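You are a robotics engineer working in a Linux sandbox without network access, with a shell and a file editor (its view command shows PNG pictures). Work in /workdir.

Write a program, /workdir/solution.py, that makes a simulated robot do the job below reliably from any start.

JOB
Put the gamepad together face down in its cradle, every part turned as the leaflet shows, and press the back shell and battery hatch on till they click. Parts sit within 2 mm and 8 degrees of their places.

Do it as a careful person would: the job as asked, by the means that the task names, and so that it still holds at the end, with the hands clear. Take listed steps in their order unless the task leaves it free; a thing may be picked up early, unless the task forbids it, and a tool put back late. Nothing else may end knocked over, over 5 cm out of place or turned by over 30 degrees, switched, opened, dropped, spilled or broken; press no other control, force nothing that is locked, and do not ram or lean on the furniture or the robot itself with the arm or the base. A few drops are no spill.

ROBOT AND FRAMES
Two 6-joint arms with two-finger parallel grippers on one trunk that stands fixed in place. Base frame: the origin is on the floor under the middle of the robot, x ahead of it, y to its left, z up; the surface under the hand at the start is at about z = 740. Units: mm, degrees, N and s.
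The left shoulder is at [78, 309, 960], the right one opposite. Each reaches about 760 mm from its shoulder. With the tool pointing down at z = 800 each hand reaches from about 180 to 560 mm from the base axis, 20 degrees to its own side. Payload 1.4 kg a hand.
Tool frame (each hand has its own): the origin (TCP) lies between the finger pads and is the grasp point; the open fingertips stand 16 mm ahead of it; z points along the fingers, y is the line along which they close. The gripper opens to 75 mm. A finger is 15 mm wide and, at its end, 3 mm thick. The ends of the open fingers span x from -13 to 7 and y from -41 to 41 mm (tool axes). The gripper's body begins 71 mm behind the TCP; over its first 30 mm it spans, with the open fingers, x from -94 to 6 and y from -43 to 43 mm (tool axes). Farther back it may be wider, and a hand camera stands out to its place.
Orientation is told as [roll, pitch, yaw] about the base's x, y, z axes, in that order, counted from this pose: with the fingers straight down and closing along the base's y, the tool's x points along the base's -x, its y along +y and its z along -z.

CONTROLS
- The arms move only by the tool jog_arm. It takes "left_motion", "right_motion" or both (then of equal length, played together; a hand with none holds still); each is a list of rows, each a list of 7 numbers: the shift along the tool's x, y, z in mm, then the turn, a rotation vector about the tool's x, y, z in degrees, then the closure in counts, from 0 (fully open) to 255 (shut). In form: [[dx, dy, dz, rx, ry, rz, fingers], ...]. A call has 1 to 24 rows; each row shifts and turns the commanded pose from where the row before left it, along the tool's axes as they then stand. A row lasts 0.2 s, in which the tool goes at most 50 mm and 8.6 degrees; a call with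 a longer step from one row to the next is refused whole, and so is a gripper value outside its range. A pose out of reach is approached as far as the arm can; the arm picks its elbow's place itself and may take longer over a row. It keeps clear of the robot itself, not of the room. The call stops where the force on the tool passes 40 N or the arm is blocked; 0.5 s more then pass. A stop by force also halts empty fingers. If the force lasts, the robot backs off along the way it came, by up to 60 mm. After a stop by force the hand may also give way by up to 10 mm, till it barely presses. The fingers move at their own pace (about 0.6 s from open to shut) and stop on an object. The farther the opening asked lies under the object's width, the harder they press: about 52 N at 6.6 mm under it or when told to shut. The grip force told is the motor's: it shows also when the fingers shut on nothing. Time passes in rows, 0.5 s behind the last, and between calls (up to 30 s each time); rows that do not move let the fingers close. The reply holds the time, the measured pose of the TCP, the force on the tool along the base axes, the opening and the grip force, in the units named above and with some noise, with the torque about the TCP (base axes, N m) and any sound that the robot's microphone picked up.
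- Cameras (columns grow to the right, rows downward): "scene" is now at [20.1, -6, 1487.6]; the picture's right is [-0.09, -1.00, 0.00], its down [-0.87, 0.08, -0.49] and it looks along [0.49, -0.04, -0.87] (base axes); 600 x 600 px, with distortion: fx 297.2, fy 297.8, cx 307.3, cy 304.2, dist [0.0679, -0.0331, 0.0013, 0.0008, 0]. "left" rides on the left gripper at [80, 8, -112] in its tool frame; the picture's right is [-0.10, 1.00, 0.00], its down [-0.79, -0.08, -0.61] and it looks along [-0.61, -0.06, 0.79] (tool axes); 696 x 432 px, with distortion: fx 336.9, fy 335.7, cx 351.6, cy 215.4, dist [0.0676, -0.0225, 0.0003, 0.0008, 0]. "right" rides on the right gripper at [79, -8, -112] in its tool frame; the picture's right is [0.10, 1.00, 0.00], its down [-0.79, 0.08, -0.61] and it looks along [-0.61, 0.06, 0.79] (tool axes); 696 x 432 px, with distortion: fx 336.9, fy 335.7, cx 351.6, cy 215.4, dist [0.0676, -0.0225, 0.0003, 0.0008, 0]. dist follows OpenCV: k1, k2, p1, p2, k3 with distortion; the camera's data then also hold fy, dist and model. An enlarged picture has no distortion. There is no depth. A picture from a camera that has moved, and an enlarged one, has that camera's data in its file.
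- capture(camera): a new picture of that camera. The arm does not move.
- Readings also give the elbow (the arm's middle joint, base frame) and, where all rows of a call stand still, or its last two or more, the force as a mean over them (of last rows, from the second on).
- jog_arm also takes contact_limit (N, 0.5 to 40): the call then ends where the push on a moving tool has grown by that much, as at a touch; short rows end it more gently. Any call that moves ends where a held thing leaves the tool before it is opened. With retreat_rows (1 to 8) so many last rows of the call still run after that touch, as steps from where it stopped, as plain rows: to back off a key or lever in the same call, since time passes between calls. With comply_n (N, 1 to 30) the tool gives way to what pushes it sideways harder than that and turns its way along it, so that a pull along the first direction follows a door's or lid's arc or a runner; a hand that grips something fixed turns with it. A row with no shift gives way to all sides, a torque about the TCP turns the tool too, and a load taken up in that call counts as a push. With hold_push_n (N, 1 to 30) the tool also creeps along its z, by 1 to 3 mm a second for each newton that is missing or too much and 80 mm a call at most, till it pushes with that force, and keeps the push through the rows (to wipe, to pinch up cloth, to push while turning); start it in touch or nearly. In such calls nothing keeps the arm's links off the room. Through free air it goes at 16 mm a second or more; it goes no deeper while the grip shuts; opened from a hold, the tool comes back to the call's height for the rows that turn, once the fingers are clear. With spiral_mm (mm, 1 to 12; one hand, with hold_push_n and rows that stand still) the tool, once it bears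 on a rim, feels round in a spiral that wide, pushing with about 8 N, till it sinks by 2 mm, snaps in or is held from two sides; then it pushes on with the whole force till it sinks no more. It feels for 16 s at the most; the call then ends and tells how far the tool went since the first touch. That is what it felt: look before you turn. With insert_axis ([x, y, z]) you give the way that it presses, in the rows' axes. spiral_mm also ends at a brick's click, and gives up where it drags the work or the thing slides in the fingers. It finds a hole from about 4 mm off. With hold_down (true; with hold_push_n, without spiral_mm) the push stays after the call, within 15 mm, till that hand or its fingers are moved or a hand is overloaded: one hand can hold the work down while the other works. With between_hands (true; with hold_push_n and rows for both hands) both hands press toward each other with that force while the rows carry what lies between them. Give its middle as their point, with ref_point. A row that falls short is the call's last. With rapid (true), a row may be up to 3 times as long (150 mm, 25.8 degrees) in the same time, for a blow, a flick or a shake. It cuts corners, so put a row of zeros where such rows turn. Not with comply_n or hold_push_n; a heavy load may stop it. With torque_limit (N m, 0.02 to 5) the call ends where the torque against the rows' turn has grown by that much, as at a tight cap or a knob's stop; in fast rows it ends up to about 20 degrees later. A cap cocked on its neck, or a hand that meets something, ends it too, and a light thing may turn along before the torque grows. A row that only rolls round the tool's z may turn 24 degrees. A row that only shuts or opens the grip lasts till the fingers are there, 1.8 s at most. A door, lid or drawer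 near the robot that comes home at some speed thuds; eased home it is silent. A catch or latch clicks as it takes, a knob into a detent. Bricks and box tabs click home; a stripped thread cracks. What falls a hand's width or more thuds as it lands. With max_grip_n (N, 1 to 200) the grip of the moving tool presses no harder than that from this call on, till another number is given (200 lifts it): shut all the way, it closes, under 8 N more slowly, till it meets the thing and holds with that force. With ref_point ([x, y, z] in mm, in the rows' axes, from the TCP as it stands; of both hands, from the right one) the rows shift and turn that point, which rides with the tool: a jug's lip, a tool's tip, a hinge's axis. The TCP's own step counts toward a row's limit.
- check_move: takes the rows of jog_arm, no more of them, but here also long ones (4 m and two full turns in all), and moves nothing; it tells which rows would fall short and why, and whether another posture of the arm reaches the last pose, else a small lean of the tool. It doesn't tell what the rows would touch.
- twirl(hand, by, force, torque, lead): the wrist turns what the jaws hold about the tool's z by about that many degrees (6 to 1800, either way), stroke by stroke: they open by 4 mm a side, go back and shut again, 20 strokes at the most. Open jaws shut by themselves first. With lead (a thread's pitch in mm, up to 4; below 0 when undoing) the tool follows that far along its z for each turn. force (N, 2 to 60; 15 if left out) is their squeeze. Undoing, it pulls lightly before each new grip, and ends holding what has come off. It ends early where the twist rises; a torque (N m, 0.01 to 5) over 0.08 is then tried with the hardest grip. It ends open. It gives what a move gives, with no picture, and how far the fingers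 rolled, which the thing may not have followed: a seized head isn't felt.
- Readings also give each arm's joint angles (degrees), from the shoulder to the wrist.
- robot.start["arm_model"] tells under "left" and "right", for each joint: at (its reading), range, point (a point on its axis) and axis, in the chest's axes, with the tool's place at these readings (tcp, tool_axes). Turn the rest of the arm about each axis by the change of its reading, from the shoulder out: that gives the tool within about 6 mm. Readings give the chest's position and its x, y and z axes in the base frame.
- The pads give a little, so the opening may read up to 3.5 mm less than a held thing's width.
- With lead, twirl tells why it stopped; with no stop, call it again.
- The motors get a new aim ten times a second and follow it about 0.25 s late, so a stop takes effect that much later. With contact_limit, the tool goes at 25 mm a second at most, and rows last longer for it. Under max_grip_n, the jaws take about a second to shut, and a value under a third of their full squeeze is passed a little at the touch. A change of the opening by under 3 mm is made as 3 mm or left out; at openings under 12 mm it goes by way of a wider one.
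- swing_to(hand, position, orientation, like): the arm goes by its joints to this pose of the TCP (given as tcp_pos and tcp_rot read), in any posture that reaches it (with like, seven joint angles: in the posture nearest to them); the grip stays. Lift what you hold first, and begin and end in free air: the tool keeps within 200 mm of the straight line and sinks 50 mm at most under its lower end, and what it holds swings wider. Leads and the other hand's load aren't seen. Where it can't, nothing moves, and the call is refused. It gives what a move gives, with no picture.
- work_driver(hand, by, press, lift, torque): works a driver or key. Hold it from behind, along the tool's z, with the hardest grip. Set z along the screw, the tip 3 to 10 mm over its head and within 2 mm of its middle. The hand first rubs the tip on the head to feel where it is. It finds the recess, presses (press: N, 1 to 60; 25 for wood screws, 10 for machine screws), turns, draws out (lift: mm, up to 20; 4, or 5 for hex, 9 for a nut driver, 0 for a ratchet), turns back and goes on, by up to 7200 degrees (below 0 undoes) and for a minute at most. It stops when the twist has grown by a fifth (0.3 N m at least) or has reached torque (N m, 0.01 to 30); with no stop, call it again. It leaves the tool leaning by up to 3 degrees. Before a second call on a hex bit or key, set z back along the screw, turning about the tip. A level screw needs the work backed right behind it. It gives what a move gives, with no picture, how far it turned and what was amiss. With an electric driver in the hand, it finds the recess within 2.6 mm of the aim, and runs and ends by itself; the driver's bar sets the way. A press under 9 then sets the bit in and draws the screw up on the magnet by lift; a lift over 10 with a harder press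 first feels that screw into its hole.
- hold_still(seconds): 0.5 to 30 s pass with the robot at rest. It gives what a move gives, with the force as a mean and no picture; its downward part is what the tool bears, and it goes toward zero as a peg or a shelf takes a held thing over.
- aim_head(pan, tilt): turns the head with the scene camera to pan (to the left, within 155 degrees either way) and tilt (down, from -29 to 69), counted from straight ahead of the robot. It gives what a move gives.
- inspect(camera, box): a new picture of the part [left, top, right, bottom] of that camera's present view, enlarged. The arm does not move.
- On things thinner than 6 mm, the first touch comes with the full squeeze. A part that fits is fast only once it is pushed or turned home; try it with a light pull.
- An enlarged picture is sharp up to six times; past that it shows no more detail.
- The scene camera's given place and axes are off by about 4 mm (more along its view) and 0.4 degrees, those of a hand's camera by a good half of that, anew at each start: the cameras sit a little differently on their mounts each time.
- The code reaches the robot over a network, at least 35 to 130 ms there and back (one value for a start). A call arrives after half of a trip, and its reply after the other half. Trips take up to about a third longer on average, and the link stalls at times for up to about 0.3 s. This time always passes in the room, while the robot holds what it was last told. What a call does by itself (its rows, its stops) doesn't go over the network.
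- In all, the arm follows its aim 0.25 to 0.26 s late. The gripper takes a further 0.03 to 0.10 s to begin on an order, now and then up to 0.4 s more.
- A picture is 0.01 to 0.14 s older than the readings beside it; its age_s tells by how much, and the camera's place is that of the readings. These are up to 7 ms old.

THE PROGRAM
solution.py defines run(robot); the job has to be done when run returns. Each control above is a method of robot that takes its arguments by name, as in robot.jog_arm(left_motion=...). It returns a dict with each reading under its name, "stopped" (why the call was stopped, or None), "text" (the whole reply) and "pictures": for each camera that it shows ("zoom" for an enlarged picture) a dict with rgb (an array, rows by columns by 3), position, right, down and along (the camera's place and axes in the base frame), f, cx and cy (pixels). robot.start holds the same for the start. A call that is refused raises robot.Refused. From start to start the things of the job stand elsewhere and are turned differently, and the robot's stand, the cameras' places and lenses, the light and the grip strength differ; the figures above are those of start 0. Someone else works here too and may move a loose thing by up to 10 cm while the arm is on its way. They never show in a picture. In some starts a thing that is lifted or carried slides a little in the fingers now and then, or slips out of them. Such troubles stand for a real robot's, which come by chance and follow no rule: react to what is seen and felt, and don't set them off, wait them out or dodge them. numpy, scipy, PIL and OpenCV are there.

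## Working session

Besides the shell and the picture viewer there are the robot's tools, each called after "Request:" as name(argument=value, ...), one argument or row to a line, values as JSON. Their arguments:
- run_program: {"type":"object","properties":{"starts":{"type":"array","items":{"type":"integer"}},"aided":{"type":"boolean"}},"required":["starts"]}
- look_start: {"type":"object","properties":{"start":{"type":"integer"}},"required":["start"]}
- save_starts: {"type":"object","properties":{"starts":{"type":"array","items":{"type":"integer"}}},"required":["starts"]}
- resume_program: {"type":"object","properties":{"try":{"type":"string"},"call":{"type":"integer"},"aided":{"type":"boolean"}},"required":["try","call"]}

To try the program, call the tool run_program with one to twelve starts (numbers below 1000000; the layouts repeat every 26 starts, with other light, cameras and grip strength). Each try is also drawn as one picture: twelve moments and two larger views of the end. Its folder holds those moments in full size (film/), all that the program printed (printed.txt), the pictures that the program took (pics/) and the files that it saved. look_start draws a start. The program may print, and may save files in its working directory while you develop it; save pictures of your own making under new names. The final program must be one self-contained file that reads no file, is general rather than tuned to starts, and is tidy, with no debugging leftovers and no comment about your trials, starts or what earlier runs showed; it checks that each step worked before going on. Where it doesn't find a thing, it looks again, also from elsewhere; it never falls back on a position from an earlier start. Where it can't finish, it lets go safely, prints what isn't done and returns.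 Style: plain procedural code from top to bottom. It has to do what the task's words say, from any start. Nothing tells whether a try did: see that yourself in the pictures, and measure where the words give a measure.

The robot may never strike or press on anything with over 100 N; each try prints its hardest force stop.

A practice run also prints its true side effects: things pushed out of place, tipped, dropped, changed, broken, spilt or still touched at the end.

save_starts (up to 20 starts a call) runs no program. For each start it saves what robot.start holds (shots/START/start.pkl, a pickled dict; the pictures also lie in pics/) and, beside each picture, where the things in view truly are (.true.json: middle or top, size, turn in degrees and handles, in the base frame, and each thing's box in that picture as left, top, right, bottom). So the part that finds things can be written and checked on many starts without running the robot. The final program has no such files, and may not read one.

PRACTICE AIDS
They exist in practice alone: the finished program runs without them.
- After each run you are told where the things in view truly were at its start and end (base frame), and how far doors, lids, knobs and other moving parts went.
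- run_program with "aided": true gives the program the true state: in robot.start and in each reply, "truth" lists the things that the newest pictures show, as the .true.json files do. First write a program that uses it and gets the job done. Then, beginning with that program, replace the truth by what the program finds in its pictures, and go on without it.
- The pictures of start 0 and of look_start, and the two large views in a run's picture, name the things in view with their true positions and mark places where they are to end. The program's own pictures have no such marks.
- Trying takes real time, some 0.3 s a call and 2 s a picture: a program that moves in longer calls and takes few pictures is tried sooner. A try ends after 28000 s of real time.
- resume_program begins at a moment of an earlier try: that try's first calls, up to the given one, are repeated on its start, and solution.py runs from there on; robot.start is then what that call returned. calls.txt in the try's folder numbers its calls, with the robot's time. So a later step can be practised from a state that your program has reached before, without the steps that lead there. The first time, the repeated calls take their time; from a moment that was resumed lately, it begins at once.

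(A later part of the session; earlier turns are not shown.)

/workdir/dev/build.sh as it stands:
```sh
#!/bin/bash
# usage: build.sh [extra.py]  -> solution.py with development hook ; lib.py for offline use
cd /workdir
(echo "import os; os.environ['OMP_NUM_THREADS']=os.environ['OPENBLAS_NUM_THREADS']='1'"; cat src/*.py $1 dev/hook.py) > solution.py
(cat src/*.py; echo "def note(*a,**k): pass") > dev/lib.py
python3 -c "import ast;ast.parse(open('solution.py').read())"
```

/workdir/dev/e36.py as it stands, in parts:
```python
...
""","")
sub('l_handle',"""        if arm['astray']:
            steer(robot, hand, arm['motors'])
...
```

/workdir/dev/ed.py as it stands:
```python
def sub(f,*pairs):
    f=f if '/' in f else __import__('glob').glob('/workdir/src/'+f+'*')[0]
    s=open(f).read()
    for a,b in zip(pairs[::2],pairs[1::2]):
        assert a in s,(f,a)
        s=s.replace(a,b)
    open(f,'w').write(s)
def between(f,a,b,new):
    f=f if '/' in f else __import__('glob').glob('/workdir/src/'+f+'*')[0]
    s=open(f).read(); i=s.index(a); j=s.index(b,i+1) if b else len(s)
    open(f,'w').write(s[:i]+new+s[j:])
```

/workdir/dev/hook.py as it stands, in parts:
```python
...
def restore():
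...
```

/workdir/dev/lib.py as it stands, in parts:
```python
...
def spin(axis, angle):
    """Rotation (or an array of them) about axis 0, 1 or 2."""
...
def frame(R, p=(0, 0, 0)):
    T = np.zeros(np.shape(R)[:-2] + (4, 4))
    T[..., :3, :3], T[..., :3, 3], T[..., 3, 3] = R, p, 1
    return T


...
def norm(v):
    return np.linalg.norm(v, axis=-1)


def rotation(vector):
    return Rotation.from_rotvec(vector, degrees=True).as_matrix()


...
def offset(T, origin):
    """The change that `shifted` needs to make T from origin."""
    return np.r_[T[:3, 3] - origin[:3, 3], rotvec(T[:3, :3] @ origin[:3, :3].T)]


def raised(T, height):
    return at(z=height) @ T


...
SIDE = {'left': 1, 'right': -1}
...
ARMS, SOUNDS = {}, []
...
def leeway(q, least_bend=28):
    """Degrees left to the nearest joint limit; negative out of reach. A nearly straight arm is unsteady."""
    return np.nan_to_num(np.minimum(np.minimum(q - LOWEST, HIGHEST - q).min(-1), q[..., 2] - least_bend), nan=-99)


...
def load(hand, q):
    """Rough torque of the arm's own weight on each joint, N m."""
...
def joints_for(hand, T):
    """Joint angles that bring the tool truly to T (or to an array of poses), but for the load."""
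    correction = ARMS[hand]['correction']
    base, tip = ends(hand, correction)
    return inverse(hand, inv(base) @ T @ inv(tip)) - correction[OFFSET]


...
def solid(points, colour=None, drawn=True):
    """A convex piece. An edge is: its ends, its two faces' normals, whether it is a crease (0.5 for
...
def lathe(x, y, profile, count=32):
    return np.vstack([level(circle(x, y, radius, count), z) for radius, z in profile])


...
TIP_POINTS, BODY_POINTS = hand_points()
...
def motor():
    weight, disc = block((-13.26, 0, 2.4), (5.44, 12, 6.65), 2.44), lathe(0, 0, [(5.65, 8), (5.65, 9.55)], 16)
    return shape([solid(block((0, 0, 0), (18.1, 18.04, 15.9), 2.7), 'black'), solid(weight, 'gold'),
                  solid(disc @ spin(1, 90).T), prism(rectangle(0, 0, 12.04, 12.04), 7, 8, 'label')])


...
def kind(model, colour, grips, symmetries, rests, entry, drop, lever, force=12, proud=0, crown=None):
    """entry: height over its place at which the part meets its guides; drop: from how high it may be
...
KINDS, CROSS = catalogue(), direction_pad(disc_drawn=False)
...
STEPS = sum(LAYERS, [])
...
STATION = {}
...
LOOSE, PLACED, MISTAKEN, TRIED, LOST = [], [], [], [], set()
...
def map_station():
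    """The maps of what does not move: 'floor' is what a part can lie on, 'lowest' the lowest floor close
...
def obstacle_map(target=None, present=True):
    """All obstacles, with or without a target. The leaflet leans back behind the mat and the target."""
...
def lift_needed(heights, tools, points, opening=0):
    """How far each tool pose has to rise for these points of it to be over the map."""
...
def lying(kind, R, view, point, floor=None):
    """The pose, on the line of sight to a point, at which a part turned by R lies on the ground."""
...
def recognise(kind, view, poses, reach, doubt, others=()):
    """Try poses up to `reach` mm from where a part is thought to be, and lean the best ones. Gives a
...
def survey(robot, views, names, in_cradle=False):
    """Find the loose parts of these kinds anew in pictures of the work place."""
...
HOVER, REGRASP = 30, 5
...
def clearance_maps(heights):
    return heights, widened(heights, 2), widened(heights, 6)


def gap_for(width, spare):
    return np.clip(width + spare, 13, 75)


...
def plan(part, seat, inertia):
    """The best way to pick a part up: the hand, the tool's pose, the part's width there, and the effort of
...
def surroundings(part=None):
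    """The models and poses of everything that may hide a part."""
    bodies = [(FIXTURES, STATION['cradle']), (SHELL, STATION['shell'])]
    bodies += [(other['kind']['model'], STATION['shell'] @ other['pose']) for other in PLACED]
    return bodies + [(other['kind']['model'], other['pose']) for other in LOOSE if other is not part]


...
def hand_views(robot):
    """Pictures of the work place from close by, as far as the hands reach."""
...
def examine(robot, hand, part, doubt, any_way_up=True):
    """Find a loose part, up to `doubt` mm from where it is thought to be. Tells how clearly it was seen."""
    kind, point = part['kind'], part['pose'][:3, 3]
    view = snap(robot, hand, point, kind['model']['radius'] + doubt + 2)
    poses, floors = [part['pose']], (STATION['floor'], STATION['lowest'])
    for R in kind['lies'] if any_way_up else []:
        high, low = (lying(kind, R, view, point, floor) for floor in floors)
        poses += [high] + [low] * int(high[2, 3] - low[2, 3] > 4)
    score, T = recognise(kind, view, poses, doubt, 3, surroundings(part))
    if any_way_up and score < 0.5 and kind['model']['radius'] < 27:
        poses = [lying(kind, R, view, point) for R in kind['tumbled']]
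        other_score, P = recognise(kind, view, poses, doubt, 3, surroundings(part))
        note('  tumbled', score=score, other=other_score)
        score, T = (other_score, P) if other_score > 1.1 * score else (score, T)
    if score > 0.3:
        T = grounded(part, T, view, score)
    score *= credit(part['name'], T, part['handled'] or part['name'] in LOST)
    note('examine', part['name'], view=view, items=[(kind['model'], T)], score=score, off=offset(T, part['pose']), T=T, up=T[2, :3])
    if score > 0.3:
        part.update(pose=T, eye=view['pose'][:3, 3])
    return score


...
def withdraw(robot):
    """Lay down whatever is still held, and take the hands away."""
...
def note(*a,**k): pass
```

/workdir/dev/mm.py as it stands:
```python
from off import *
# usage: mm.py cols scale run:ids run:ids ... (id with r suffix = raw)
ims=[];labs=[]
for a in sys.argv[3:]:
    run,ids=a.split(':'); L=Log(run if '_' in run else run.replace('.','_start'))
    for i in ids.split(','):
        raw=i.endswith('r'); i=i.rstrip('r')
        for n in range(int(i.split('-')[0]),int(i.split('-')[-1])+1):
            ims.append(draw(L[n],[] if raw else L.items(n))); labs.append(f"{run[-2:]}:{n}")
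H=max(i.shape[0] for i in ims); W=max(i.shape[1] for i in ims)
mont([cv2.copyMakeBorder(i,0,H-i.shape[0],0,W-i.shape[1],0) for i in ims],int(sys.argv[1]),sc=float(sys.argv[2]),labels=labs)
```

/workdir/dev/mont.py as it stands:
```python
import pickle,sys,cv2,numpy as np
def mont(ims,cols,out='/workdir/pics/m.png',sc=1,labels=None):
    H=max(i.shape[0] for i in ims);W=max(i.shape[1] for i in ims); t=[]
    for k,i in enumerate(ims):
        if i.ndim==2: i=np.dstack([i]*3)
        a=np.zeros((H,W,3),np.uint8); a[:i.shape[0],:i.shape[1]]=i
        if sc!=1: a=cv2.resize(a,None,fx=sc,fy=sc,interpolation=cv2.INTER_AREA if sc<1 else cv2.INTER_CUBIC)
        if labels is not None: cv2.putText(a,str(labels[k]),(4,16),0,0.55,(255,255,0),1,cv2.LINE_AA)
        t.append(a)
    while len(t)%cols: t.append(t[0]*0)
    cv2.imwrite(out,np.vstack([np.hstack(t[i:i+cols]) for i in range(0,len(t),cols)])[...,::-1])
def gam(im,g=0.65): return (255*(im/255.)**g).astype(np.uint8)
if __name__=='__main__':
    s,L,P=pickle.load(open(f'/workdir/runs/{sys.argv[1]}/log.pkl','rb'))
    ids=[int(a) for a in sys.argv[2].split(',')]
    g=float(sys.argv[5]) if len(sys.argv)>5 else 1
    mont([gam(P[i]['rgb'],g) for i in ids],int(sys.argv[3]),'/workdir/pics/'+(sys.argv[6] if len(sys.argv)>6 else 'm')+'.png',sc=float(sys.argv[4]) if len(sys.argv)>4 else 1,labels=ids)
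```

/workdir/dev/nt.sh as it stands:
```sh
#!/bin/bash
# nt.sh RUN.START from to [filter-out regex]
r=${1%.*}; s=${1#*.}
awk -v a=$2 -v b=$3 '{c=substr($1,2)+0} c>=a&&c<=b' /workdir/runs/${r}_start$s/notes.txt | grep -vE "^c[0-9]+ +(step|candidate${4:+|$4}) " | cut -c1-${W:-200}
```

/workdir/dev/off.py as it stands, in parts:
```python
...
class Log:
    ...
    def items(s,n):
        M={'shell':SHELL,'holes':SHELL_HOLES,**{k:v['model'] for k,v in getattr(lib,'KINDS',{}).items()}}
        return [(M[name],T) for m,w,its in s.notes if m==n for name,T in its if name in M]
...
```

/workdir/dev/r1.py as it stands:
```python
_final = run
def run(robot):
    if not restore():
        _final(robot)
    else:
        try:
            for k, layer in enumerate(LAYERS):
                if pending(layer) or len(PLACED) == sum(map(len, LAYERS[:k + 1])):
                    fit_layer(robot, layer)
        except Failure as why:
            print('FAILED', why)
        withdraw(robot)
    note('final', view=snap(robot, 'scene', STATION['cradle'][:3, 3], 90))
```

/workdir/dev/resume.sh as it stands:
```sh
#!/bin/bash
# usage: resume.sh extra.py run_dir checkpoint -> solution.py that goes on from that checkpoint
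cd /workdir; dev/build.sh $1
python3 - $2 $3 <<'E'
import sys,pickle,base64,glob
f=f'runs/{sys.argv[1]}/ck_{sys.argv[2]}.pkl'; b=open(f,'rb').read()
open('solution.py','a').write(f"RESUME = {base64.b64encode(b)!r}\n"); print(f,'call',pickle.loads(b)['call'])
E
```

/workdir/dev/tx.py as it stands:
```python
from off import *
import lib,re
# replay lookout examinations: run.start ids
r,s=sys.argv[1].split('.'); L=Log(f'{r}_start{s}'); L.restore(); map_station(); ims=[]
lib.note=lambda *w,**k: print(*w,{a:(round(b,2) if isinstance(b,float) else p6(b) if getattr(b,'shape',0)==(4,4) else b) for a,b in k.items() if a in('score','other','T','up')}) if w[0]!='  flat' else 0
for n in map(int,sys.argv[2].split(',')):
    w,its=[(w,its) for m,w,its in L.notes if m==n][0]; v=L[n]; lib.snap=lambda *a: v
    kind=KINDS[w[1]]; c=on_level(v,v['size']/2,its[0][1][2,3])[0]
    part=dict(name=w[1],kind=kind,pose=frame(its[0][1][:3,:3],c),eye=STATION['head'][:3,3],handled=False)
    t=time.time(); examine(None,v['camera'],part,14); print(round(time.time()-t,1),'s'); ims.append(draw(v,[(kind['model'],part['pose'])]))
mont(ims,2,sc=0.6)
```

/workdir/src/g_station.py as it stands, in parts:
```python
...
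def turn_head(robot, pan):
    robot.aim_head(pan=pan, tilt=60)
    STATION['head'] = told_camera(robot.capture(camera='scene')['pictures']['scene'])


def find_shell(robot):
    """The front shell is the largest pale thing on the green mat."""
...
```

```bash
cd /workdir/dev; cat > e37.py <<'EOF'
from ed import *
sub('e_parts',"lathe(0, 0, [(5.65, 8), (5.65, 9.55)], 16)","lathe(0, 0, [(7, 8), (7, 9.35)], 20)","solid(disc @ spin(1, 90).T),","solid(disc @ spin(1, 90).T, 'label'),")
sub('l_handle','''    poses, floors = [part['pose']], (STATION['floor'], STATION['lowest'])
    for R in kind['lies'] if any_way_up else []:
        high, low = (lying(kind, R, view, point, floor) for floor in floors)
        poses += [high] + [low] * int(high[2, 3] - low[2, 3] > 4)
    score, T = recognise(kind, view, poses, doubt, 3, surroundings(part))
    if any_way_up and score < 0.5 and kind['model']['radius'] < 27:
        poses = [lying(kind, R, view, point) for R in kind['tumbled']]
        other_score, P = recognise(kind, view, poses, doubt, 3, surroundings(part))
''','''
    def best_with(rotations):
        poses = [part['pose']]
        for R in rotations:
            high, low = (lying(kind, R, view, point, STATION[floor]) for floor in ('floor', 'lowest'))
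            poses += [high] + [low] * int(high[2, 3] - low[2, 3] > 4)
        return recognise(kind, view, poses, doubt, 3, surroundings(part))

    score, T = best_with(kind['lies'] if any_way_up else [])
    if any_way_up and score < 0.5 and kind['model']['radius'] < 27:
        other_score, P = best_with(kind['tumbled'])
''')
EOF
python3 e37.py; cd ..; dev/build.sh dev/r1.py; cd dev; python3 tx.py 032.5 172,173,186,187; python3 -c "
from lib import *
print({n:(round(k['model']['radius']),len(k['lies']),len(k['tumbled'])) for n,k in KINDS.items()})"; grep -h "examine" ../runs/032_*/notes.txt | grep -o 'examine.*score=[0-9.]*' | sed 's/#[0-9]* score=/ /' | awk '{n=$2; s=$NF; a[n]=a[n]" "s} END{for(k in a) print k, a[k]}' | python3 -c "
import sys,numpy as np
for l in sys.stdin:
    w=l.split(); print(w[0],len(w)-1,np.percentile(list(map(float,w[1:])),[5,25,50,75]).round(2))"
```

```text
  tumbled {'score': np.float64(0.28), 'other': np.float64(0.59)}
examine motor {'score': np.float64(0.59), 'T': array([ 558.39, -131.55,  751.13,   52.62,  -14.65,  140.51]), 'up': array([0.66, 0.  , 0.75])}
2.7 s
  tumbled {'score': np.float64(0.3), 'other': np.float64(0.6)}
examine motor {'score': np.float64(0.6), 'T': array([ 558.7 , -132.3 ,  751.75,   53.22,  -14.68,  140.71]), 'up': array([0.66, 0.  , 0.75])}
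3.0 s
  tumbled {'score': np.float64(0.25), 'other': np.float64(0.59)}
examine motor {'score': np.float64(0.59), 'T': array([ 558.4 , -131.67,  751.52,   52.58,  -14.65,  140.58]), 'up': array([0.66, 0.  , 0.75])}
2.3 s
  tumbled {'score': np.float64(0.3), 'other': np.float64(0.6)}
examine motor {'score': np.float64(0.6), 'T': array([ 558.46, -131.9 ,  751.74,   53.31,  -14.78,  140.68]), 'up': array([ 0.66, -0.  ,  0.75])}
2.5 s
{'back shell': (101, 24, 576), 'circuit board': (68, 24, 576), 'hatch': (38, 12, 288), 'large pad': (26, 12, 144), 'small pad': (24, 48, 576), 'cell': (25, 25, 174), 'direction pad': (17, 12, 144), 'shoulder button': (15, 72, 288), 'motor': (17, 120, 576), 'menu button': (11, 72, 288), 'yellow button': (9, 26, 72), 'green button': (9, 26, 72), 'red button': (9, 26, 72), 'purple button': (9, 26, 72), 'white button': (9, 26, 72)}
hatch 28 [0.44 0.56 0.63 0.65]
small 36 [0.65 0.77 0.84 0.85]
cell 68 [0.41 0.65 0.7  0.74]
menu 119 [0.17 0.43 0.54 0.65]
purple 28 [0.45 0.49 0.59 0.64]
red 29 [0.46 0.55 0.61 0.67]
motor 144 [0.26 0.59 0.67 0.69]
white 30 [0.59 0.74 0.78 0.83]
yellow 46 [0.03 0.29 0.64 0.74]
back 36 [0.38 0.51 0.54 0.56]
large 80 [0.56 0.7  0.8  0.82]
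circuit 30 [0.25 0.56 0.58 0.62]
direction 26 [0.47 0.55 0.61 0.66]
shoulder 73 [0.38 0.61 0.66 0.72]
green 32 [0.43 0.59 0.65 0.69]
```

```bash
cd /workdir; cat > dev/r2.py <<'EOF'
def run(robot):
    restore()
    old = list(LOOSE)
    views = hand_views(robot)
    note('views', len(views))
    survey(robot, views, KINDS)
    for p in LOOSE:
        d = min([norm(p['pose'][:3, 3] - o['pose'][:3, 3]) for o in old if o['name'] == p['name']] + [999])
        print(p['name'], round(p['score'], 2), p['pose'][:3, 3].round(), round(d))
    turn_head(robot, 20)
    withdraw(robot)
    old = STATION['cradle']
    find_shell(robot)
    print(offset(STATION['cradle'], old))
EOF
dev/resume.sh dev/r2.py 032_start1 0
```

```text
runs/032_start1/ck_0.pkl call 59
```

Request:
resume_program(
  try="runs/032_start1",
  call=59,
)

```text
start 1: the program ran to its end; ended at 164 s after 24 calls; force stops 0; side effects: none; picture: runs/033_start1/film.png
truly, at the start (base frame, mm): pad button middle [586.0, 118.0, 747.0], turned 38.0 degrees; pad button middle [246.0, 115.0, 747.0], turned -178.0 degrees; pad button middle [399.0, 84.0, 757.0], turned -153.0 degrees; home button middle [354.0, 84.0, 757.0], turned 43.0 degrees; pad button middle [429.0, 12.0, 757.0], turned -105.0 degrees; menu button middle [246.0, 181.0, 747.0], turned 64.0 degrees; large contact pad middle [450.0, 195.0, 759.0], turned -82.0 degrees; shoulder button middle [383.0, 243.0, 756.0], turned 55.0 degrees; rumble motor middle [582.0, -113.0, 748.0], turned -54.0 degrees; menu button middle [414.0, 251.0, 757.0], turned -81.0 degrees; large contact pad middle [450.0, 125.0, 759.0], turned -102.0 degrees; shoulder button middle [484.0, 248.0, 756.0], turned 164.0 degrees; rumble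 motor middle [302.0, -333.0, 758.0], turned 5.0 degrees; direction pad middle [437.0, 49.0, 757.0], turned 88.0 degrees; small contact pad middle [515.0, 165.0, 759.0], turned -98.0 degrees; gamepad circuit board middle [500.0, -65.0, 760.0], turned -86.0 degrees
truly, at the end (base frame, mm): pad button middle [586.0, 118.0, 747.0], turned 38.0 degrees; pad button middle [246.0, 115.0, 747.0], turned -178.0 degrees; pad button middle [399.0, 84.0, 757.0], turned -153.0 degrees; home button middle [354.0, 84.0, 757.0], turned 43.0 degrees; pad button middle [429.0, 12.0, 757.0], turned -105.0 degrees; menu button middle [246.0, 181.0, 747.0], turned 64.0 degrees; large contact pad middle [450.0, 195.0, 759.0], turned -82.0 degrees; shoulder button middle [383.0, 243.0, 756.0], turned 55.0 degrees; rumble motor middle [582.0, -113.0, 748.0], turned -54.0 degrees; menu button middle [414.0, 251.0, 757.0], turned -81.0 degrees; large contact pad middle [450.0, 125.0, 759.0], turned -102.0 degrees; shoulder button middle [484.0, 248.0, 756.0], turned 164.0 degrees; rumble motor middle [302.0, -333.0, 758.0], turned 5.0 degrees; direction pad middle [437.0, 49.0, 757.0], turned 88.0 degrees; small contact pad middle [515.0, 165.0, 759.0], turned -98.0 degrees; gamepad circuit board middle [500.0, -65.0, 760.0], turned -86.0 degrees
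motor 0.72 [ 583. -110.  748.] 2
cell 0.71 [ 340. -163.  761.] 1
large pad 0.7 [446. 197. 760.] 3
large pad 0.69 [446. 127. 760.] 3
direction pad 0.69 [432.  52. 757.] 4
cell 0.69 [ 388. -180.  759.] 1
yellow button 0.69 [425.  13. 757.] 3
menu button 0.68 [242. 184. 746.] 161
small pad 0.67 [512. 167. 760.] 2
purple button 0.64 [395.  86. 757.] 3
menu button 0.64 [349.  86. 756.] 33
motor 0.61 [ 298. -328.  758.] 2
shoulder button 0.58 [380. 245. 757.] 2
green button 0.56 [582. 121. 748.] 4
back shell 0.54 [ 476. -259.  758.] 11
red button 0.54 [243. 117. 747.] 1
shoulder button 0.53 [ 254. -205.  757.] 468
circuit board 0.5 [491. -67. 762.] 9
white button 0.48 [348.  68. 771.] 23
hatch 0.44 [ 265. -176.  758.] 3
[-0.12 -1.75 -0.   -0.    0.   -0.02]
real 151 cpu 20
```

```bash
cd /workdir; dev/build.sh dev/r1.py; cat dev/ev.py
```

```text
import sys,glob,re
for f in sorted(glob.glob(f'/workdir/runs/{sys.argv[1]}*/notes.txt')):
    out=[]
    for l in open(f):
        w=l.split()
        if len(w)<2 or not l.startswith('c'): continue
        if w[1]=='STEP': out.append(f"\n{w[0]} {' '.join(w[2:])[:8]}:")
        elif w[1]=='plan': last=w[4][0] if w[3] in('button','pad','board','shell') else w[3][0]
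        elif w[1]=='closed': out.append('pick'+last.upper())
        elif w[1] in('BLOCKED','SLID','NOT','put','press'): out.append(w[1]+(w[0] if w[1]!='BLOCKED' else ''))
        elif w[1] in('TROUBLE','FAILED','STOPPED'): out.append(f"[{w[0]} {w[1][0]} {' '.join(w[2:])[:48]}]")
        elif w[1]=='candidate' and out and out[-1]!='survey': out.append('survey')
    txt=' '.join(out).split('\n')
    print(f.split('/')[-2], ' '.join(t.split(':')[0].split(' ',1)[1][:3] for t in txt[1:] if re.fullmatch(r'[^:]*: pick[LR] ?',t)))
    for t in txt[1:]:
        if not re.fullmatch(r'[^:]*: pick[LR] ?',t): print('  ',re.sub(r'(BLOCKED ?)+',lambda m:'B%d '%m[0].count('BLOCKED'),t)[:int(sys.argv[2]) if len(sys.argv)>2 else 420])
```

Request:
run_program(
  starts=[1,3,5,8],
)

```text
start 1: the program ran to its end; ended at 1741 s after 983 calls; force stops 0; side effects: none; picture: runs/034_start1/film.png
truly, at the start (base frame, mm): pad button middle [586.0, 118.0, 747.0], turned 38.0 degrees; pad button middle [246.0, 115.0, 747.0], turned -178.0 degrees; pad button middle [399.0, 84.0, 757.0], turned -153.0 degrees; home button middle [354.0, 84.0, 757.0], turned 43.0 degrees; pad button middle [429.0, 12.0, 757.0], turned -105.0 degrees; menu button middle [246.0, 181.0, 747.0], turned 64.0 degrees; large contact pad middle [450.0, 195.0, 759.0], turned -82.0 degrees; shoulder button middle [383.0, 243.0, 756.0], turned 55.0 degrees; rumble motor middle [582.0, -113.0, 748.0], turned -54.0 degrees; menu button middle [414.0, 251.0, 757.0], turned -81.0 degrees; large contact pad middle [450.0, 125.0, 759.0], turned -102.0 degrees; shoulder button middle [484.0, 248.0, 756.0], turned 164.0 degrees; rumble motor middle [302.0, -333.0, 758.0], turned 5.0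 degrees; direction pad middle [437.0, 49.0, 757.0], turned 88.0 degrees; small contact pad middle [515.0, 165.0, 759.0], turned -98.0 degrees; gamepad circuit board middle [500.0, -65.0, 760.0], turned -86.0 degrees
truly, at the end (base frame, mm): pad button middle [372.0, 3.0, 759.0], turned 139.0 degrees; pad button middle [360.0, 15.0, 759.0], turned -158.0 degrees; home button middle [381.0, -30.0, 759.0], turned 86.0 degrees; pad button middle [385.0, 16.0, 759.0], turned -115.0 degrees; menu button middle [366.0, -19.0, 759.0], turned -90.0 degrees; large contact pad middle [373.0, -76.0, 768.0], turned -90.0 degrees; shoulder button middle [403.0, 11.0, 765.0], turned -89.0 degrees; rumble motor middle [326.0, 33.0, 767.0], turned -88.0 degrees; menu button middle [366.0, -41.0, 759.0], turned -90.0 degrees; large contact pad middle [373.0, 16.0, 768.0], turned 0.0 degrees; shoulder button middle [403.0, -71.0, 765.0], turned -91.0 degrees; direction pad middle [373.0, -76.0, 759.0], turned 89.0 degrees; small contact pad middle [374.0, -31.0, 768.0], turned -90.0 degrees; gamepad circuit board middle [369.0, -30.0, 774.0], turned -90.0 degrees; gamepad back shell middle [353.0, -30.0, 779.0], turned -90.0 degrees; battery hatch middle [371.0, -30.0, 790.0], turned 90.0 degrees
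real 2163 cpu 157

start 3: the program ran to its end; ended at 1596 s after 953 calls; force stops 0; side effects: none; picture: runs/034_start3/film.png
truly, at the start (base frame, mm): pad button middle [361.0, 226.0, 757.0], turned 25.0 degrees; pad button middle [361.0, -4.0, 757.0], turned 169.0 degrees; pad button middle [604.0, 254.0, 757.0], turned -22.0 degrees; home button middle [492.0, 248.0, 757.0], turned -164.0 degrees; pad button middle [457.0, 247.0, 757.0], turned -177.0 degrees; menu button middle [417.0, 246.0, 757.0], turned 93.0 degrees; large contact pad middle [550.0, 195.0, 759.0], turned -82.0 degrees; shoulder button middle [603.0, 95.0, 756.0], turned 111.0 degrees; rumble motor middle [428.0, -333.0, 758.0], turned 30.0 degrees; menu button middle [445.0, 210.0, 759.0], turned -90.0 degrees; large contact pad middle [550.0, 125.0, 759.0], turned -102.0 degrees; shoulder button middle [585.0, 34.0, 756.0], turned -125.0 degrees; rumble motor middle [378.0, -237.0, 758.0], turned 4.0 degrees; direction pad middle [539.0, 266.0, 757.0], turned 4.0 degrees; small contact pad middle [615.0, 165.0, 759.0], turned -98.0 degrees; gamepad circuit board middle [600.0, -65.0, 760.0], turned -86.0 degrees
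truly, at the end (base frame, mm): pad button middle [473.0, 29.0, 759.0], turned -14.0 degrees; pad button middle [486.0, 17.0, 759.0], turned 47.0 degrees; menu button middle [467.0, -41.0, 759.0], turned 93.0 degrees; menu button middle [467.0, -18.0, 759.0], turned -90.0 degrees; large contact pad middle [473.0, 17.0, 768.0], turned -90.0 degrees; shoulder button middle [503.0, 12.0, 765.0], turned -90.0 degrees; gamepad circuit board middle [469.0, -29.0, 774.0], turned -90.0 degrees; gamepad back shell middle [453.0, -29.0, 779.0], turned -90.0 degrees; battery hatch middle [471.0, -29.0, 790.0], turned -90.0 degrees; purple small plug middle [603.0, 427.0, 749.0], turned 90.0 degrees; green small plug middle [602.0, 503.0, 749.0], turned 90.0 degrees; red flat plug middle [612.0, 465.0, 749.0], turned 90.0 degrees; yellow small plug middle [606.0, 351.0, 749.0], turned 90.0 degrees; blue flat plug middle [614.0, 389.0, 749.0], turned 90.0 degrees
real 2335 cpu 143

start 5: the program ran to its end; ended at 968 s after 603 calls; force stops 0; side effects: none; picture: runs/034_start5/film.png
truly, at the start (base frame, mm): pad button middle [256.0, 361.0, 757.0], turned -3.0 degrees; pad button middle [264.0, 223.0, 757.0], turned 66.0 degrees; pad button middle [542.0, 198.0, 757.0], turned -178.0 degrees; home button middle [329.0, 338.0, 756.0], turned 20.0 degrees; pad button middle [517.0, 310.0, 757.0], turned 154.0 degrees; menu button middle [307.0, 364.0, 757.0], turned -154.0 degrees; large contact pad middle [450.0, 295.0, 759.0], turned -82.0 degrees; shoulder button middle [472.0, 132.0, 756.0], turned -12.0 degrees; rumble motor middle [571.0, -129.0, 749.0], turned 59.0 degrees; menu button middle [343.0, 275.0, 757.0], turned -115.0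 degrees; large contact pad middle [450.0, 225.0, 759.0], turned -102.0 degrees; shoulder button middle [509.0, 187.0, 756.0], turned 10.0 degrees; rumble motor middle [390.0, -244.0, 758.0], turned -125.0 degrees; direction pad middle [393.0, 305.0, 757.0], turned -75.0 degrees; small contact pad middle [515.0, 265.0, 759.0], turned -98.0 degrees; gamepad circuit board middle [500.0, 35.0, 760.0], turned -86.0 degrees
truly, at the end (base frame, mm): pad button middle [360.0, 116.0, 759.0], turned 161.0 degrees; home button middle [382.0, 69.0, 759.0], turned -83.0 degrees; menu button middle [367.0, 59.0, 759.0], turned 90.0 degrees; large contact pad middle [372.0, 24.0, 768.0], turned -90.0 degrees; shoulder button middle [404.0, 111.0, 765.0], turned -90.0 degrees; rumble motor middle [571.0, -129.0, 749.0], turned 59.0 degrees; menu button middle [367.0, 81.0, 759.0], turned -90.0 degrees; large contact pad middle [373.0, 116.0, 768.0], turned 179.0 degrees; shoulder button middle [403.0, 28.0, 765.0], turned -91.0 degrees; rumble motor middle [390.0, -244.0, 758.0], turned -125.0 degrees; direction pad middle [372.0, 24.0, 759.0], turned -91.0 degrees; small contact pad middle [375.0, 70.0, 769.0], turned -90.0 degrees; gamepad circuit board middle [500.0, 35.0, 760.0], turned -86.0 degrees; penlight cell middle [439.0, -32.0, 757.0], turned -114.0 degrees; penlight cell middle [495.0, -55.0, 757.0], turned 10.0 degrees; gamepad back shell middle [555.0, -221.0, 760.0], turned 9.0 degrees
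Stopped: the motor could not be fitted. Not fitted: motor, motor, circuit board, back shell, cell, cell, hatch.
real 1150 cpu 123

start 8: the program ran to its end; ended at 1507 s after 883 calls; force stops 0; side effects: none; picture: runs/034_start8/film.png
truly, at the start (base frame, mm): pad button middle [248.0, 182.0, 747.0], turned -6.0 degrees; pad button middle [412.0, 415.0, 757.0], turned 150.0 degrees; home button middle [463.0, 193.0, 757.0], turned 148.0 degrees; pad button middle [425.0, 193.0, 757.0], turned 114.0 degrees; menu button middle [298.0, 397.0, 757.0], turned 157.0 degrees; large contact pad middle [450.0, 345.0, 759.0], turned -82.0 degrees; shoulder button middle [400.0, 232.0, 756.0], turned -133.0 degrees; rumble motor middle [564.0, -9.0, 754.0], turned -117.0 degrees; menu button middle [538.0, 394.0, 757.0], turned 83.0 degrees; large contact pad middle [450.0, 275.0, 759.0], turned -102.0 degrees; shoulder button middle [433.0, 59.0, 756.0], turned 114.0 degrees; rumble motor middle [379.0, -153.0, 758.0], turned -148.0 degrees; direction pad middle [379.0, 339.0, 757.0], turned 151.0 degrees; small contact pad middle [515.0, 315.0, 759.0], turned -98.0 degrees; gamepad circuit board middle [500.0, 85.0, 760.0], turned -86.0 degrees; penlight cell middle [481.0, -47.0, 757.0], turned 65.0 degrees
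truly, at the end (base frame, mm): pad button middle [371.0, 179.0, 759.0], turned 45.0 degrees; pad button middle [359.0, 166.0, 759.0], turned -76.0 degrees; home button middle [381.0, 120.0, 759.0], turned 170.0 degrees; pad button middle [385.0, 167.0, 759.0], turned 39.0 degrees; menu button middle [367.0, 131.0, 759.0], turned 91.0 degrees; large contact pad middle [373.0, 74.0, 768.0], turned 1.0 degrees; shoulder button middle [403.0, 161.0, 765.0], turned -87.0 degrees; rumble motor middle [325.0, 182.0, 767.0], turned -89.0 degrees; menu button middle [367.0, 109.0, 759.0], turned -89.0 degrees; large contact pad middle [372.0, 166.0, 768.0], turned -178.0 degrees; shoulder button middle [404.0, 79.0, 765.0], turned -89.0 degrees; direction pad middle [373.0, 74.0, 759.0], turned 91.0 degrees; small contact pad middle [374.0, 120.0, 768.0], turned -89.0 degrees; gamepad circuit board middle [369.0, 120.0, 774.0], turned -89.0 degrees; penlight cell middle [362.0, 120.0, 788.0], turned 91.0 degrees; penlight cell middle [380.0, 120.0, 788.0], turned -90.0 degrees
real 2009 cpu 159
```

```bash
cd /workdir/dev; sed -i "s/elif w\[1\] in('BLOCKED','SLID','NOT','put','press')/elif w[1] in('BLOCKED','SLID','NOT','put','press','UNSEATED')/" ev.py; python3 ev.py 034 330; W=190 ./nt.sh 034.5 480 620 'flat|step|base|candidate|SEAT ' | head -70
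```

```text
034_start1 yel pur men whi sho sho lar lar sma mot cir cel cel
   c88 green bu: pickL NOTc110 putc110 pickL 
   c156 red butt: [c174 T the fingers met something on their way to the re] pickR 
   c246 menu but: pickL [c285 T the fingers did not close on the menu button] [c290 T no grasp reaches the menu button] [c324 T no grasp of the menu button was settled on] pickL 
   c440 directio: pickL B3 
   c706 motor: pickR NOTc722 putc722 pickR 
   c830 back she: pickR pressc863 
   c941 hatch: pickR pressc973
034_start3 yel gre red men whi dir lar lar mot cir
   c168 purple b: pickL NOTc186 putc186 pickL 
   c223 menu but: pickL B1 
   c366 shoulder: pickL SLIDc380 
   c396 shoulder: pickL NOTc416 putc416 pickR 
   c551 small pa: pickL NOTc570 putc570 pickR 
   c611 motor: pickR B1 
   c728 back she: pickR B2 pressc801 
   c810 cell: pickR NOTc827 putc827 pickR 
   c861 cell: pickR B1 
   c906 hatch: pickR pressc941
034_start5 yel gre red pur men men dir sho sho lar lar sma
   c251 white bu: pickL NOTc271 putc271 pickL 
   c532 motor: [c536 T no grasp reaches the motor] [c540 T no grasp reaches the motor] [c545 T no grasp reaches the motor] [c550 T no grasp reaches the motor] [c555 T no grasp reaches the motor] [c560 T no grasp reaches the motor] [c564 T no grasp reaches the motor] [c569 T no grasp reaches the motor] [c574 T no grasp reaches the m
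034_start8 pur men men whi sho lar lar sma mot cir cel cel
   c58 yellow b: pickL SLIDc77 
   c94 green bu: [c112 T the fingers met something on their way to the gr] pickL 
   c141 red butt: pickL NOTc162 putc162 pickR NOTc186 putc186 pickL 
   c353 directio: pickL B1 
   c428 shoulder: pickL B1 
   c582 motor: pickR NOTc601 putc601 pickR NOTc624 putc624 SLIDc627 pickL 
   c735 back she: pickR pressc764 
   c837 hatch: pickL pressc873
c484 held #153 score=0.63 off=[1.65 -0.05 -0.26 0.64 0.16 -0.44] free=0.63 slid=[1.67 -0.05 -0.28 0.79 0.19 -0.41]
c484 observed [0.52 -0.24 7.47 -0.11 -0.21 -0]
c490 dipped [-1.08 1.07 4.51 0.18 0.15 0]
c490   sink 4.51
c491   sink 0.82
c492   sink -0.18
c493 held #154 score=0.64 off=[1.64 -0.05 -0.25 0.67 0.12 -0.44] free=0.65 slid=[1.67 -0.05 -0.3 0.81 0.17 -0.4]
c493 observed [-0.23 0.2 0.21 0.16 0.12 0]
c497 SEAT large pad #155 score=0.71 off=[-0.13 0.28 0.06 -0.06 -0.25 -0.03] free=0.72 free_off=[-0.33 0.3 0.47 -0.06 0.03 -0.04]
c497 SEATED
c497 STEP small pad
c499 examine small pad #156 score=0.85 off=[2.06 0.7 -0.21 0.39 -0.78 0.21] T=[504.55 262.06 759.5 -0 -0 -7.83] up=[0 -0 1]
c499 plan small pad left True cost=2.82 pick=2.30 lift=0.00 width=29.00 q=[-13.95 52.4 80.36 46.88 81.15 86.39] lean=[10 0.01]
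c502 examine small pad #157 score=0.87 off=[1.29 -1.09 0.07 -0.22 -0.1 -0.12] T=[505.85 260.96 759.57 -0.22 -0.12 -7.95] up=[0 -0 1]
c502 plan small pad left True cost=1.18 pick=0.66 lift=0.00 width=29.00 q=[-13.98 52.51 80.06 46.9 81.34 86.49] lean=[9.79 0.14]
c510 before closing #158 off=[0.33 0.38 0.47 -0.04 -0.43 0.46] gap=40.80
c511 closed 28.90 29.00 force=6.70
c513 held #159 score=0.74 off=[0.44 -0.11 -0.48 -1.36 -0.08 -0.09] free=0.78 slid=[0.48 -0.04 -0.56 -2.81 -0.03 -0.59]
c513 insert small pad cost=0.58 lift=0.00 q=[-44.68 50.17 82.05 54.2 85.25 47.54] slant=21.94
c515 held #160 score=0.71 off=[0.4 -0.11 -0.45 -1.34 -0.14 -0.06] free=0.77 slid=[0.48 -0.01 -0.59 -3.2 -0.03 -0.72]
c515 observed [-0.47 -0.09 16.62 -0.35 -0.14 0.25]
c517 held #161 score=0.73 off=[0.44 -0.1 -0.51 -1.47 -0.1 -0.11] free=0.78 slid=[0.54 -0.01 -0.67 -3.24 0.06 -0.73]
c517 observed [-0.96 0.6 6.99 -0.15 -0.12 -0.19]
c521 held #162 score=0.72 off=[0.39 -0.13 -0.52 -0.92 -0.6 -0.01] free=0.78 slid=[0.43 -0.02 -0.49 -3.16 0 -0.71]
c521 observed [0.41 -0.82 6.46 -0.93 0.12 -0.23]
c525 dipped [0.47 -0.38 5.48 -0.57 0.33 -0.24]
c525   sink 5.48
c526   sink 1.60
c527   sink 0.28
c528 held #163 score=0.76 off=[0.42 -0.12 -0.44 -1.4 -0.1 -0.1] free=0.81 slid=[0.49 -0.03 -0.57 -3.1 -0.03 -0.7]
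c528 observed [0.52 -0.05 0.73 -0.24 -0.36 -0.25]
c532 SEAT small pad #164 score=0.82 off=[0.57 -0.18 0.04 -0.29 0.05 0.23] free=0.83 free_off=[0.58 -0.1 0.32 -0.2 0.1 0.22]
c532 SEATED
c532 STEP motor
c536   tumbled score=0.27 other=0.60
c536 examine motor #165 score=0.60 off=[7.91 -5.19 -4.09 -67.59 -121.11 -2.42] T=[557.15 -131.55 753.86 -37.51 -134.01 -14.42] up=[0.67 0 -0.75]
c536 TROUBLE no grasp reaches the motor
c540 examine motor #166 score=0.58 off=[-0.14 -0.17 0.01 -0.1 0.16 0.19] T=[557.01 -131.72 753.87 -37.33 -133.93 -14.16] up=[0.67 -0 -0.75]
c540 TROUBLE no grasp reaches the motor
c545 examine motor #167 score=0.59 off=[0.31 -0.09 -0 0.03 -0.01 -0.09] T=[557.32 -131.81 753.87 -37.42 -133.92 -14.24] up=[0.67 -0 -0.75]
c545 TROUBLE no grasp reaches the motor
c550 examine motor #168 score=0.59 off=[0.08 -0.35 -0 -0.02 -0.01 -0.06] T=[557.4 -132.16 753.87 -37.5 -133.91 -14.25] up=[0.67 -0 -0.75]
c550 TROUBLE no grasp reaches the motor
c555 examine motor #169 score=0.59 off=[0.21 0.12 -0 -0 -0.01 0.04] T=[557.61 -132.04 753.87 -37.46 -133.92 -14.23] up=[0.67 -0 -0.75]
c555 TROUBLE no grasp reaches the motor
c560 examine motor #170 score=0.59 off=[-0.19 -0.04 0.01 0.04 0.07 -0.08] T=[557.42 -132.07 753.88 -37.54 -133.82 -14.29] up=[0.67 -0 -0.74]
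c560 TROUBLE no grasp reaches the motor
c564 examine motor #171 score=0.60 off=[0.11 0.1 -0.01 -0.01 -0.04 -0.01] T=[557.53 -131.98 753.87 -37.55 -133.86 -14.31] up=[0.67 -0 -0.74]
c564 TROUBLE no grasp reaches the motor
c569 examine motor #172 score=0.59 off=[-0.06 0.04 -0.01 0.02 -0.06 0.08] T=[557.47 -131.93 753.86 -37.45 -133.93 -14.31] up=[0.67 0 -0.75]
c569 TROUBLE no grasp reaches the motor
c574 examine motor #173 score=0.59 off=[0.06 0.03 -0 -0.05 0 -0.06] T=[557.52 -131.9 753.86 -37.55 -133.93 -14.28] up=[0.67 -0 -0.75]
c574 TROUBLE no grasp reaches the motor
c579 examine motor #174 score=0.60 off=[-0.24 0.03 0.02 0.18 -0.01 0.07] T=[557.28 -131.87 753.88 -37.37 -133.91 -14.46] up=[0.67 0 -0.74]
c579 TROUBLE no grasp reaches the motor
c584 examine motor #175 score=0.59 off=[0.1 -0.01 -0 -0.08 0.1 -0.03] T=[557.37 -131.88 753.88 -37.44 -133.83 -14.35] up=[0.67 0 -0.74]
c584 TROUBLE no grasp reaches the motor
c589 examine motor #176 score=0.59 off=[0.06 0.04 -0 0.01 -0.08 0.06] T=[557.44 -131.84 753.87 -37.37 -133.92 -14.36] up=[0.67 0 -0.74]
c589 TROUBLE no grasp reaches the motor
c594 examine motor #177 score=0.59 off=[-0 0 -0 -0.15 0.05 -0.1] T=[557.43 -131.84 753.87 -37.56 -133.89 -14.22] up=[0.67 -0 -0.75]
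c594 TROUBLE no grasp reaches the motor
c599 examine motor #178 score=0.59 off=[-0.07 -0.04 0.01 0.19 -0.07 0.06] T=[557.37 -131.87 753.88 -37.4 -133.92 -14.44] up=[0.67 0 -0.74]
c599 TROUBLE no grasp reaches the motor
c603 final #179
```

```bash
cd /workdir/dev; python3 mm.py 2 0.8 034.5:165,179r 032.5:173r,24r; cat tp3.py | head -30
```

```text
from tp import *
def job(a):
    setup(0); LOOSE.clear(); STATION['cradle']=STATION['shell']=at(473+a[0],-30+a[1],PLATE); map_station(); out=[]
    for i,(name,seat) in enumerate(STEPS):
        S=STATION['shell']@seat; kind=KINDS[name]
        there=clearance_maps(obstacle_map()); e={h:seat_effort(h,kind,S,there) for h in SIDE}; h=min(SIDE,key=lambda h:(e[h][0]+kind['cost']).min()); j=(e[h][0]+kind['cost']).argmin()
        out.append(f"{h[0]}{e[h][0][j]+kind['cost'][j]:4.1f}/{e[h][1][j]:.0f}")
        PLACED.append(dict(name=name,kind=kind,pose=seat))
    return f'{str(a):12}'+' '.join(out)
if __name__=='__main__':
    from multiprocessing import Pool
    print(' '*12+' '.join(f'{n[:7]:7}' for n,_ in STEPS))
    for r in Pool(2).map(job,[(x,y) for x in (-100,0,50) for y in (-100,-50,0,50,150)]): print(r)
```

View /workdir/pics/m.png

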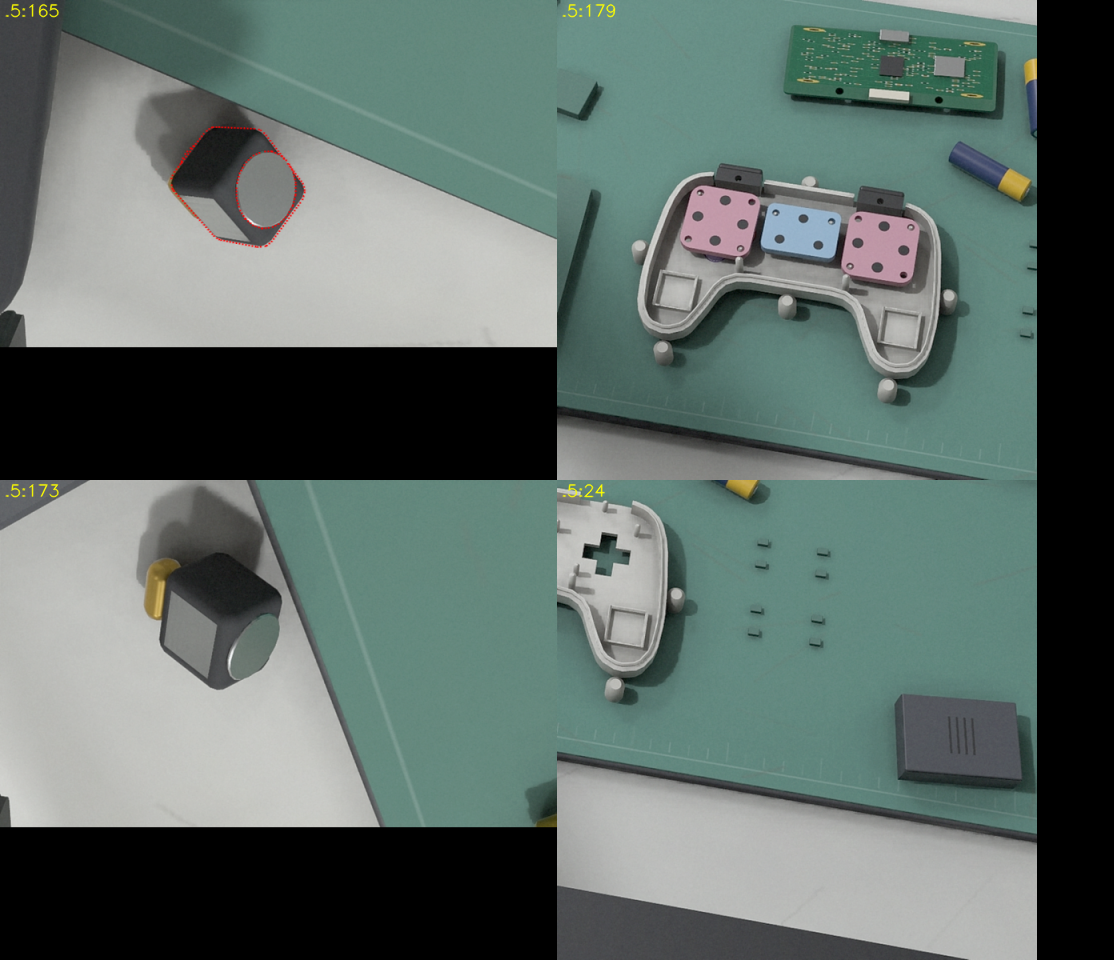

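```bash
cd /workdir/dev; cat > ck.py <<'EOF'
from off import *
import lib
def load_ck(run,name):
    r,s=run.split('.'); d=pickle.load(open(f'/workdir/runs/{r}_start{s}/ck_{name}.pkl','rb')); full=lambda p: p and dict(p,kind=KINDS[p['name']])
    for h,a in d['arms'].items(): ARMS[h]=dict(a,held=full(a['held']))
    STATION.update(d['station']); map_station(); LOOSE[:]=map(full,d['loose']); PLACED[:]=map(full,d['placed']); TRIED.clear()
def why(part,hand,spare=3.5):
    kind=part['kind']; maps=clearance_maps(obstacle_map(part)); tools=part['pose']@kind['grasps']; op=gap_for(kind['width'],spare)
    down=tools[:,2,2]<-0.55; q=joints_for(hand,tools); room=np.minimum(leeway(q),leeway(joints_for(hand,raised(tools,HOVER+4))))
    k=np.nonzero(down&(room>3))[0]; print(hand,'down',down.sum(),'reach',len(k))
    b=lift_needed(maps[2],tools[k],BODY_POINTS,op[k])+3; t=lift_needed(maps[0],tools[k],TIP_POINTS,op[k])+0.6
    for i in np.argsort(np.maximum(b,t))[:8]: print('  w',kind['width'][k[i]],'z',tools[k[i],:3,2],'y',tools[k[i],:3,1],'body',b[i].round(1),'tip',t[i].round(1),'room',room[k[i]].round())
def shown(part,r=90):
    h=obstacle_map(part); x,y=np.int32(part['pose'][:2,3]); a=h[x-r:x+r,y+750-r:y+750+r][::-1,::-1]
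    cv2.imwrite('/workdir/pics/m.png',cv2.resize(cv2.applyColorMap(np.uint8(np.clip((a-738)*5,0,255)),cv2.COLORMAP_TURBO),None,fx=3,fy=3,interpolation=cv2.INTER_NEAREST))
EOF
cat > t1.py <<'EOF'
from ck import *
load_ck('034.5','13'); lib.note=lambda *a,**k: print(*a,{x:y for x,y in k.items() if x!='q'})
part=min([p for p in LOOSE if p['name']=='motor'],key=lambda p:-p['pose'][0,3])
for T in (frame(rotation([-37.51,-134.01,-14.42]),[557.15,-131.55,753.86]),frame(rotation([53.22,-14.68,140.71]),[558.7,-132.3,751.75])):
    part['pose']=T
    for h in SIDE: why(part,h)
    try: plan(part,STATION['shell']@STEPS[13][1],0.8)
    except Failure as e: print(e)
shown(part)
EOF
python3 t1.py
```

```text
left down 106 reach 28
  w 18.0 z [ 0.59 -0.36 -0.73] y [0.52 0.85 0.  ] body -11.9 tip -0.1 room 16.0
  w 18.0 z [ 0.64 -0.39 -0.67] y [0.52 0.85 0.  ] body 1.0 tip 0.3 room 29.0
  w 18.0 z [ 0.69 -0.42 -0.6 ] y [0.52 0.85 0.  ] body 14.7 tip -0.1 room 38.0
  w 16.0 z [ 0.61 -0.43 -0.66] y [ 0.57 -0.35  0.75] body -3.9 tip 20.6 room 36.0
  w 16.0 z [ 0.65 -0.36 -0.67] y [-0.57  0.35 -0.75] body -3.2 tip 20.7 room 25.0
  w 16.0 z [ 0.56 -0.5  -0.66] y [ 0.57 -0.35  0.75] body -3.5 tip 20.9 room 35.0
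  w 16.0 z [ 0.65 -0.36 -0.67] y [ 0.57 -0.35  0.75] body -4.2 tip 21.0 room 37.0
  w 16.0 z [ 0.61 -0.43 -0.66] y [-0.57  0.35 -0.75] body -3.2 tip 21.0 room 26.0
right down 106 reach 19
  w 18.0 z [ 0.47 -0.28 -0.84] y [0.52 0.85 0.  ] body -9.9 tip -0.9 room 43.0
  w 18.0 z [ 0.53 -0.32 -0.79] y [0.52 0.85 0.  ] body -10.9 tip -0.5 room 48.0
  w 18.0 z [ 0.41 -0.24 -0.88] y [0.52 0.85 0.  ] body -9.7 tip -0.2 room 36.0
  w 18.0 z [ 0.59 -0.36 -0.73] y [0.52 0.85 0.  ] body -11.9 tip -0.1 room 53.0
  w 18.0 z [ 0.64 -0.39 -0.67] y [0.52 0.85 0.  ] body 1.0 tip 0.3 room 50.0
  w 18.0 z [ 0.34 -0.2  -0.92] y [0.52 0.85 0.  ] body 9.8 tip -0.6 room 28.0
  w 18.0 z [ 0.69 -0.42 -0.6 ] y [0.52 0.85 0.  ] body 14.7 tip -0.1 room 46.0
  w 16.0 z [ 0.65 -0.36 -0.67] y [-0.57  0.35 -0.75] body -3.2 tip 20.7 room 48.0
no grasp reaches the motor
left down 108 reach 28
  w 18.0 z [ 0.59 -0.35 -0.72] y [ 0.51  0.86 -0.  ] body -10.7 tip -2.2 room 14.0
  w 18.0 z [ 0.64 -0.38 -0.66] y [ 0.51  0.86 -0.  ] body 2.2 tip -1.6 room 28.0
  w 18.0 z [ 0.69 -0.41 -0.59] y [ 0.51  0.86 -0.  ] body 16.4 tip -1.0 room 37.0
  w 16.0 z [ 0.63 -0.41 -0.66] y [ 0.57 -0.34  0.75] body -1.7 tip 20.9 room 37.0
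  w 16.0 z [ 0.63 -0.41 -0.66] y [-0.57  0.34 -0.75] body -1.1 tip 20.9 room 26.0
  w 16.0 z [ 0.67 -0.34 -0.66] y [ 0.57 -0.34  0.75] body -2.0 tip 21.0 room 34.0
  w 16.0 z [ 0.67 -0.34 -0.66] y [-0.57  0.34 -0.75] body -1.5 tip 21.1 room 24.0
  w 16.0 z [ 0.71 -0.26 -0.66] y [-0.57  0.34 -0.75] body -1.2 tip 21.4 room 23.0
right down 108 reach 19
  w 18.0 z [ 0.41 -0.25 -0.88] y [ 0.51  0.86 -0.  ] body -9.9 tip -6.4 room 36.0
  w 18.0 z [ 0.47 -0.28 -0.83] y [ 0.51  0.86 -0.  ] body -10.3 tip -3.5 room 42.0
  w 18.0 z [ 0.53 -0.32 -0.78] y [ 0.51  0.86 -0.  ] body -10.1 tip -2.9 room 48.0
  w 18.0 z [ 0.59 -0.35 -0.72] y [ 0.51  0.86 -0.  ] body -10.7 tip -2.2 room 53.0
  w 18.0 z [ 0.64 -0.38 -0.66] y [ 0.51  0.86 -0.  ] body 2.2 tip -1.6 room 50.0
  w 18.0 z [ 0.34 -0.21 -0.92] y [ 0.51  0.86 -0.  ] body 16.2 tip -6.7 room 28.0
  w 18.0 z [ 0.69 -0.41 -0.59] y [ 0.51  0.86 -0.  ] body 16.4 tip -1.0 room 46.0
  w 16.0 z [ 0.63 -0.41 -0.66] y [-0.57  0.34 -0.75] body -1.1 tip 20.9 room 43.0
no grasp reaches the motor
```

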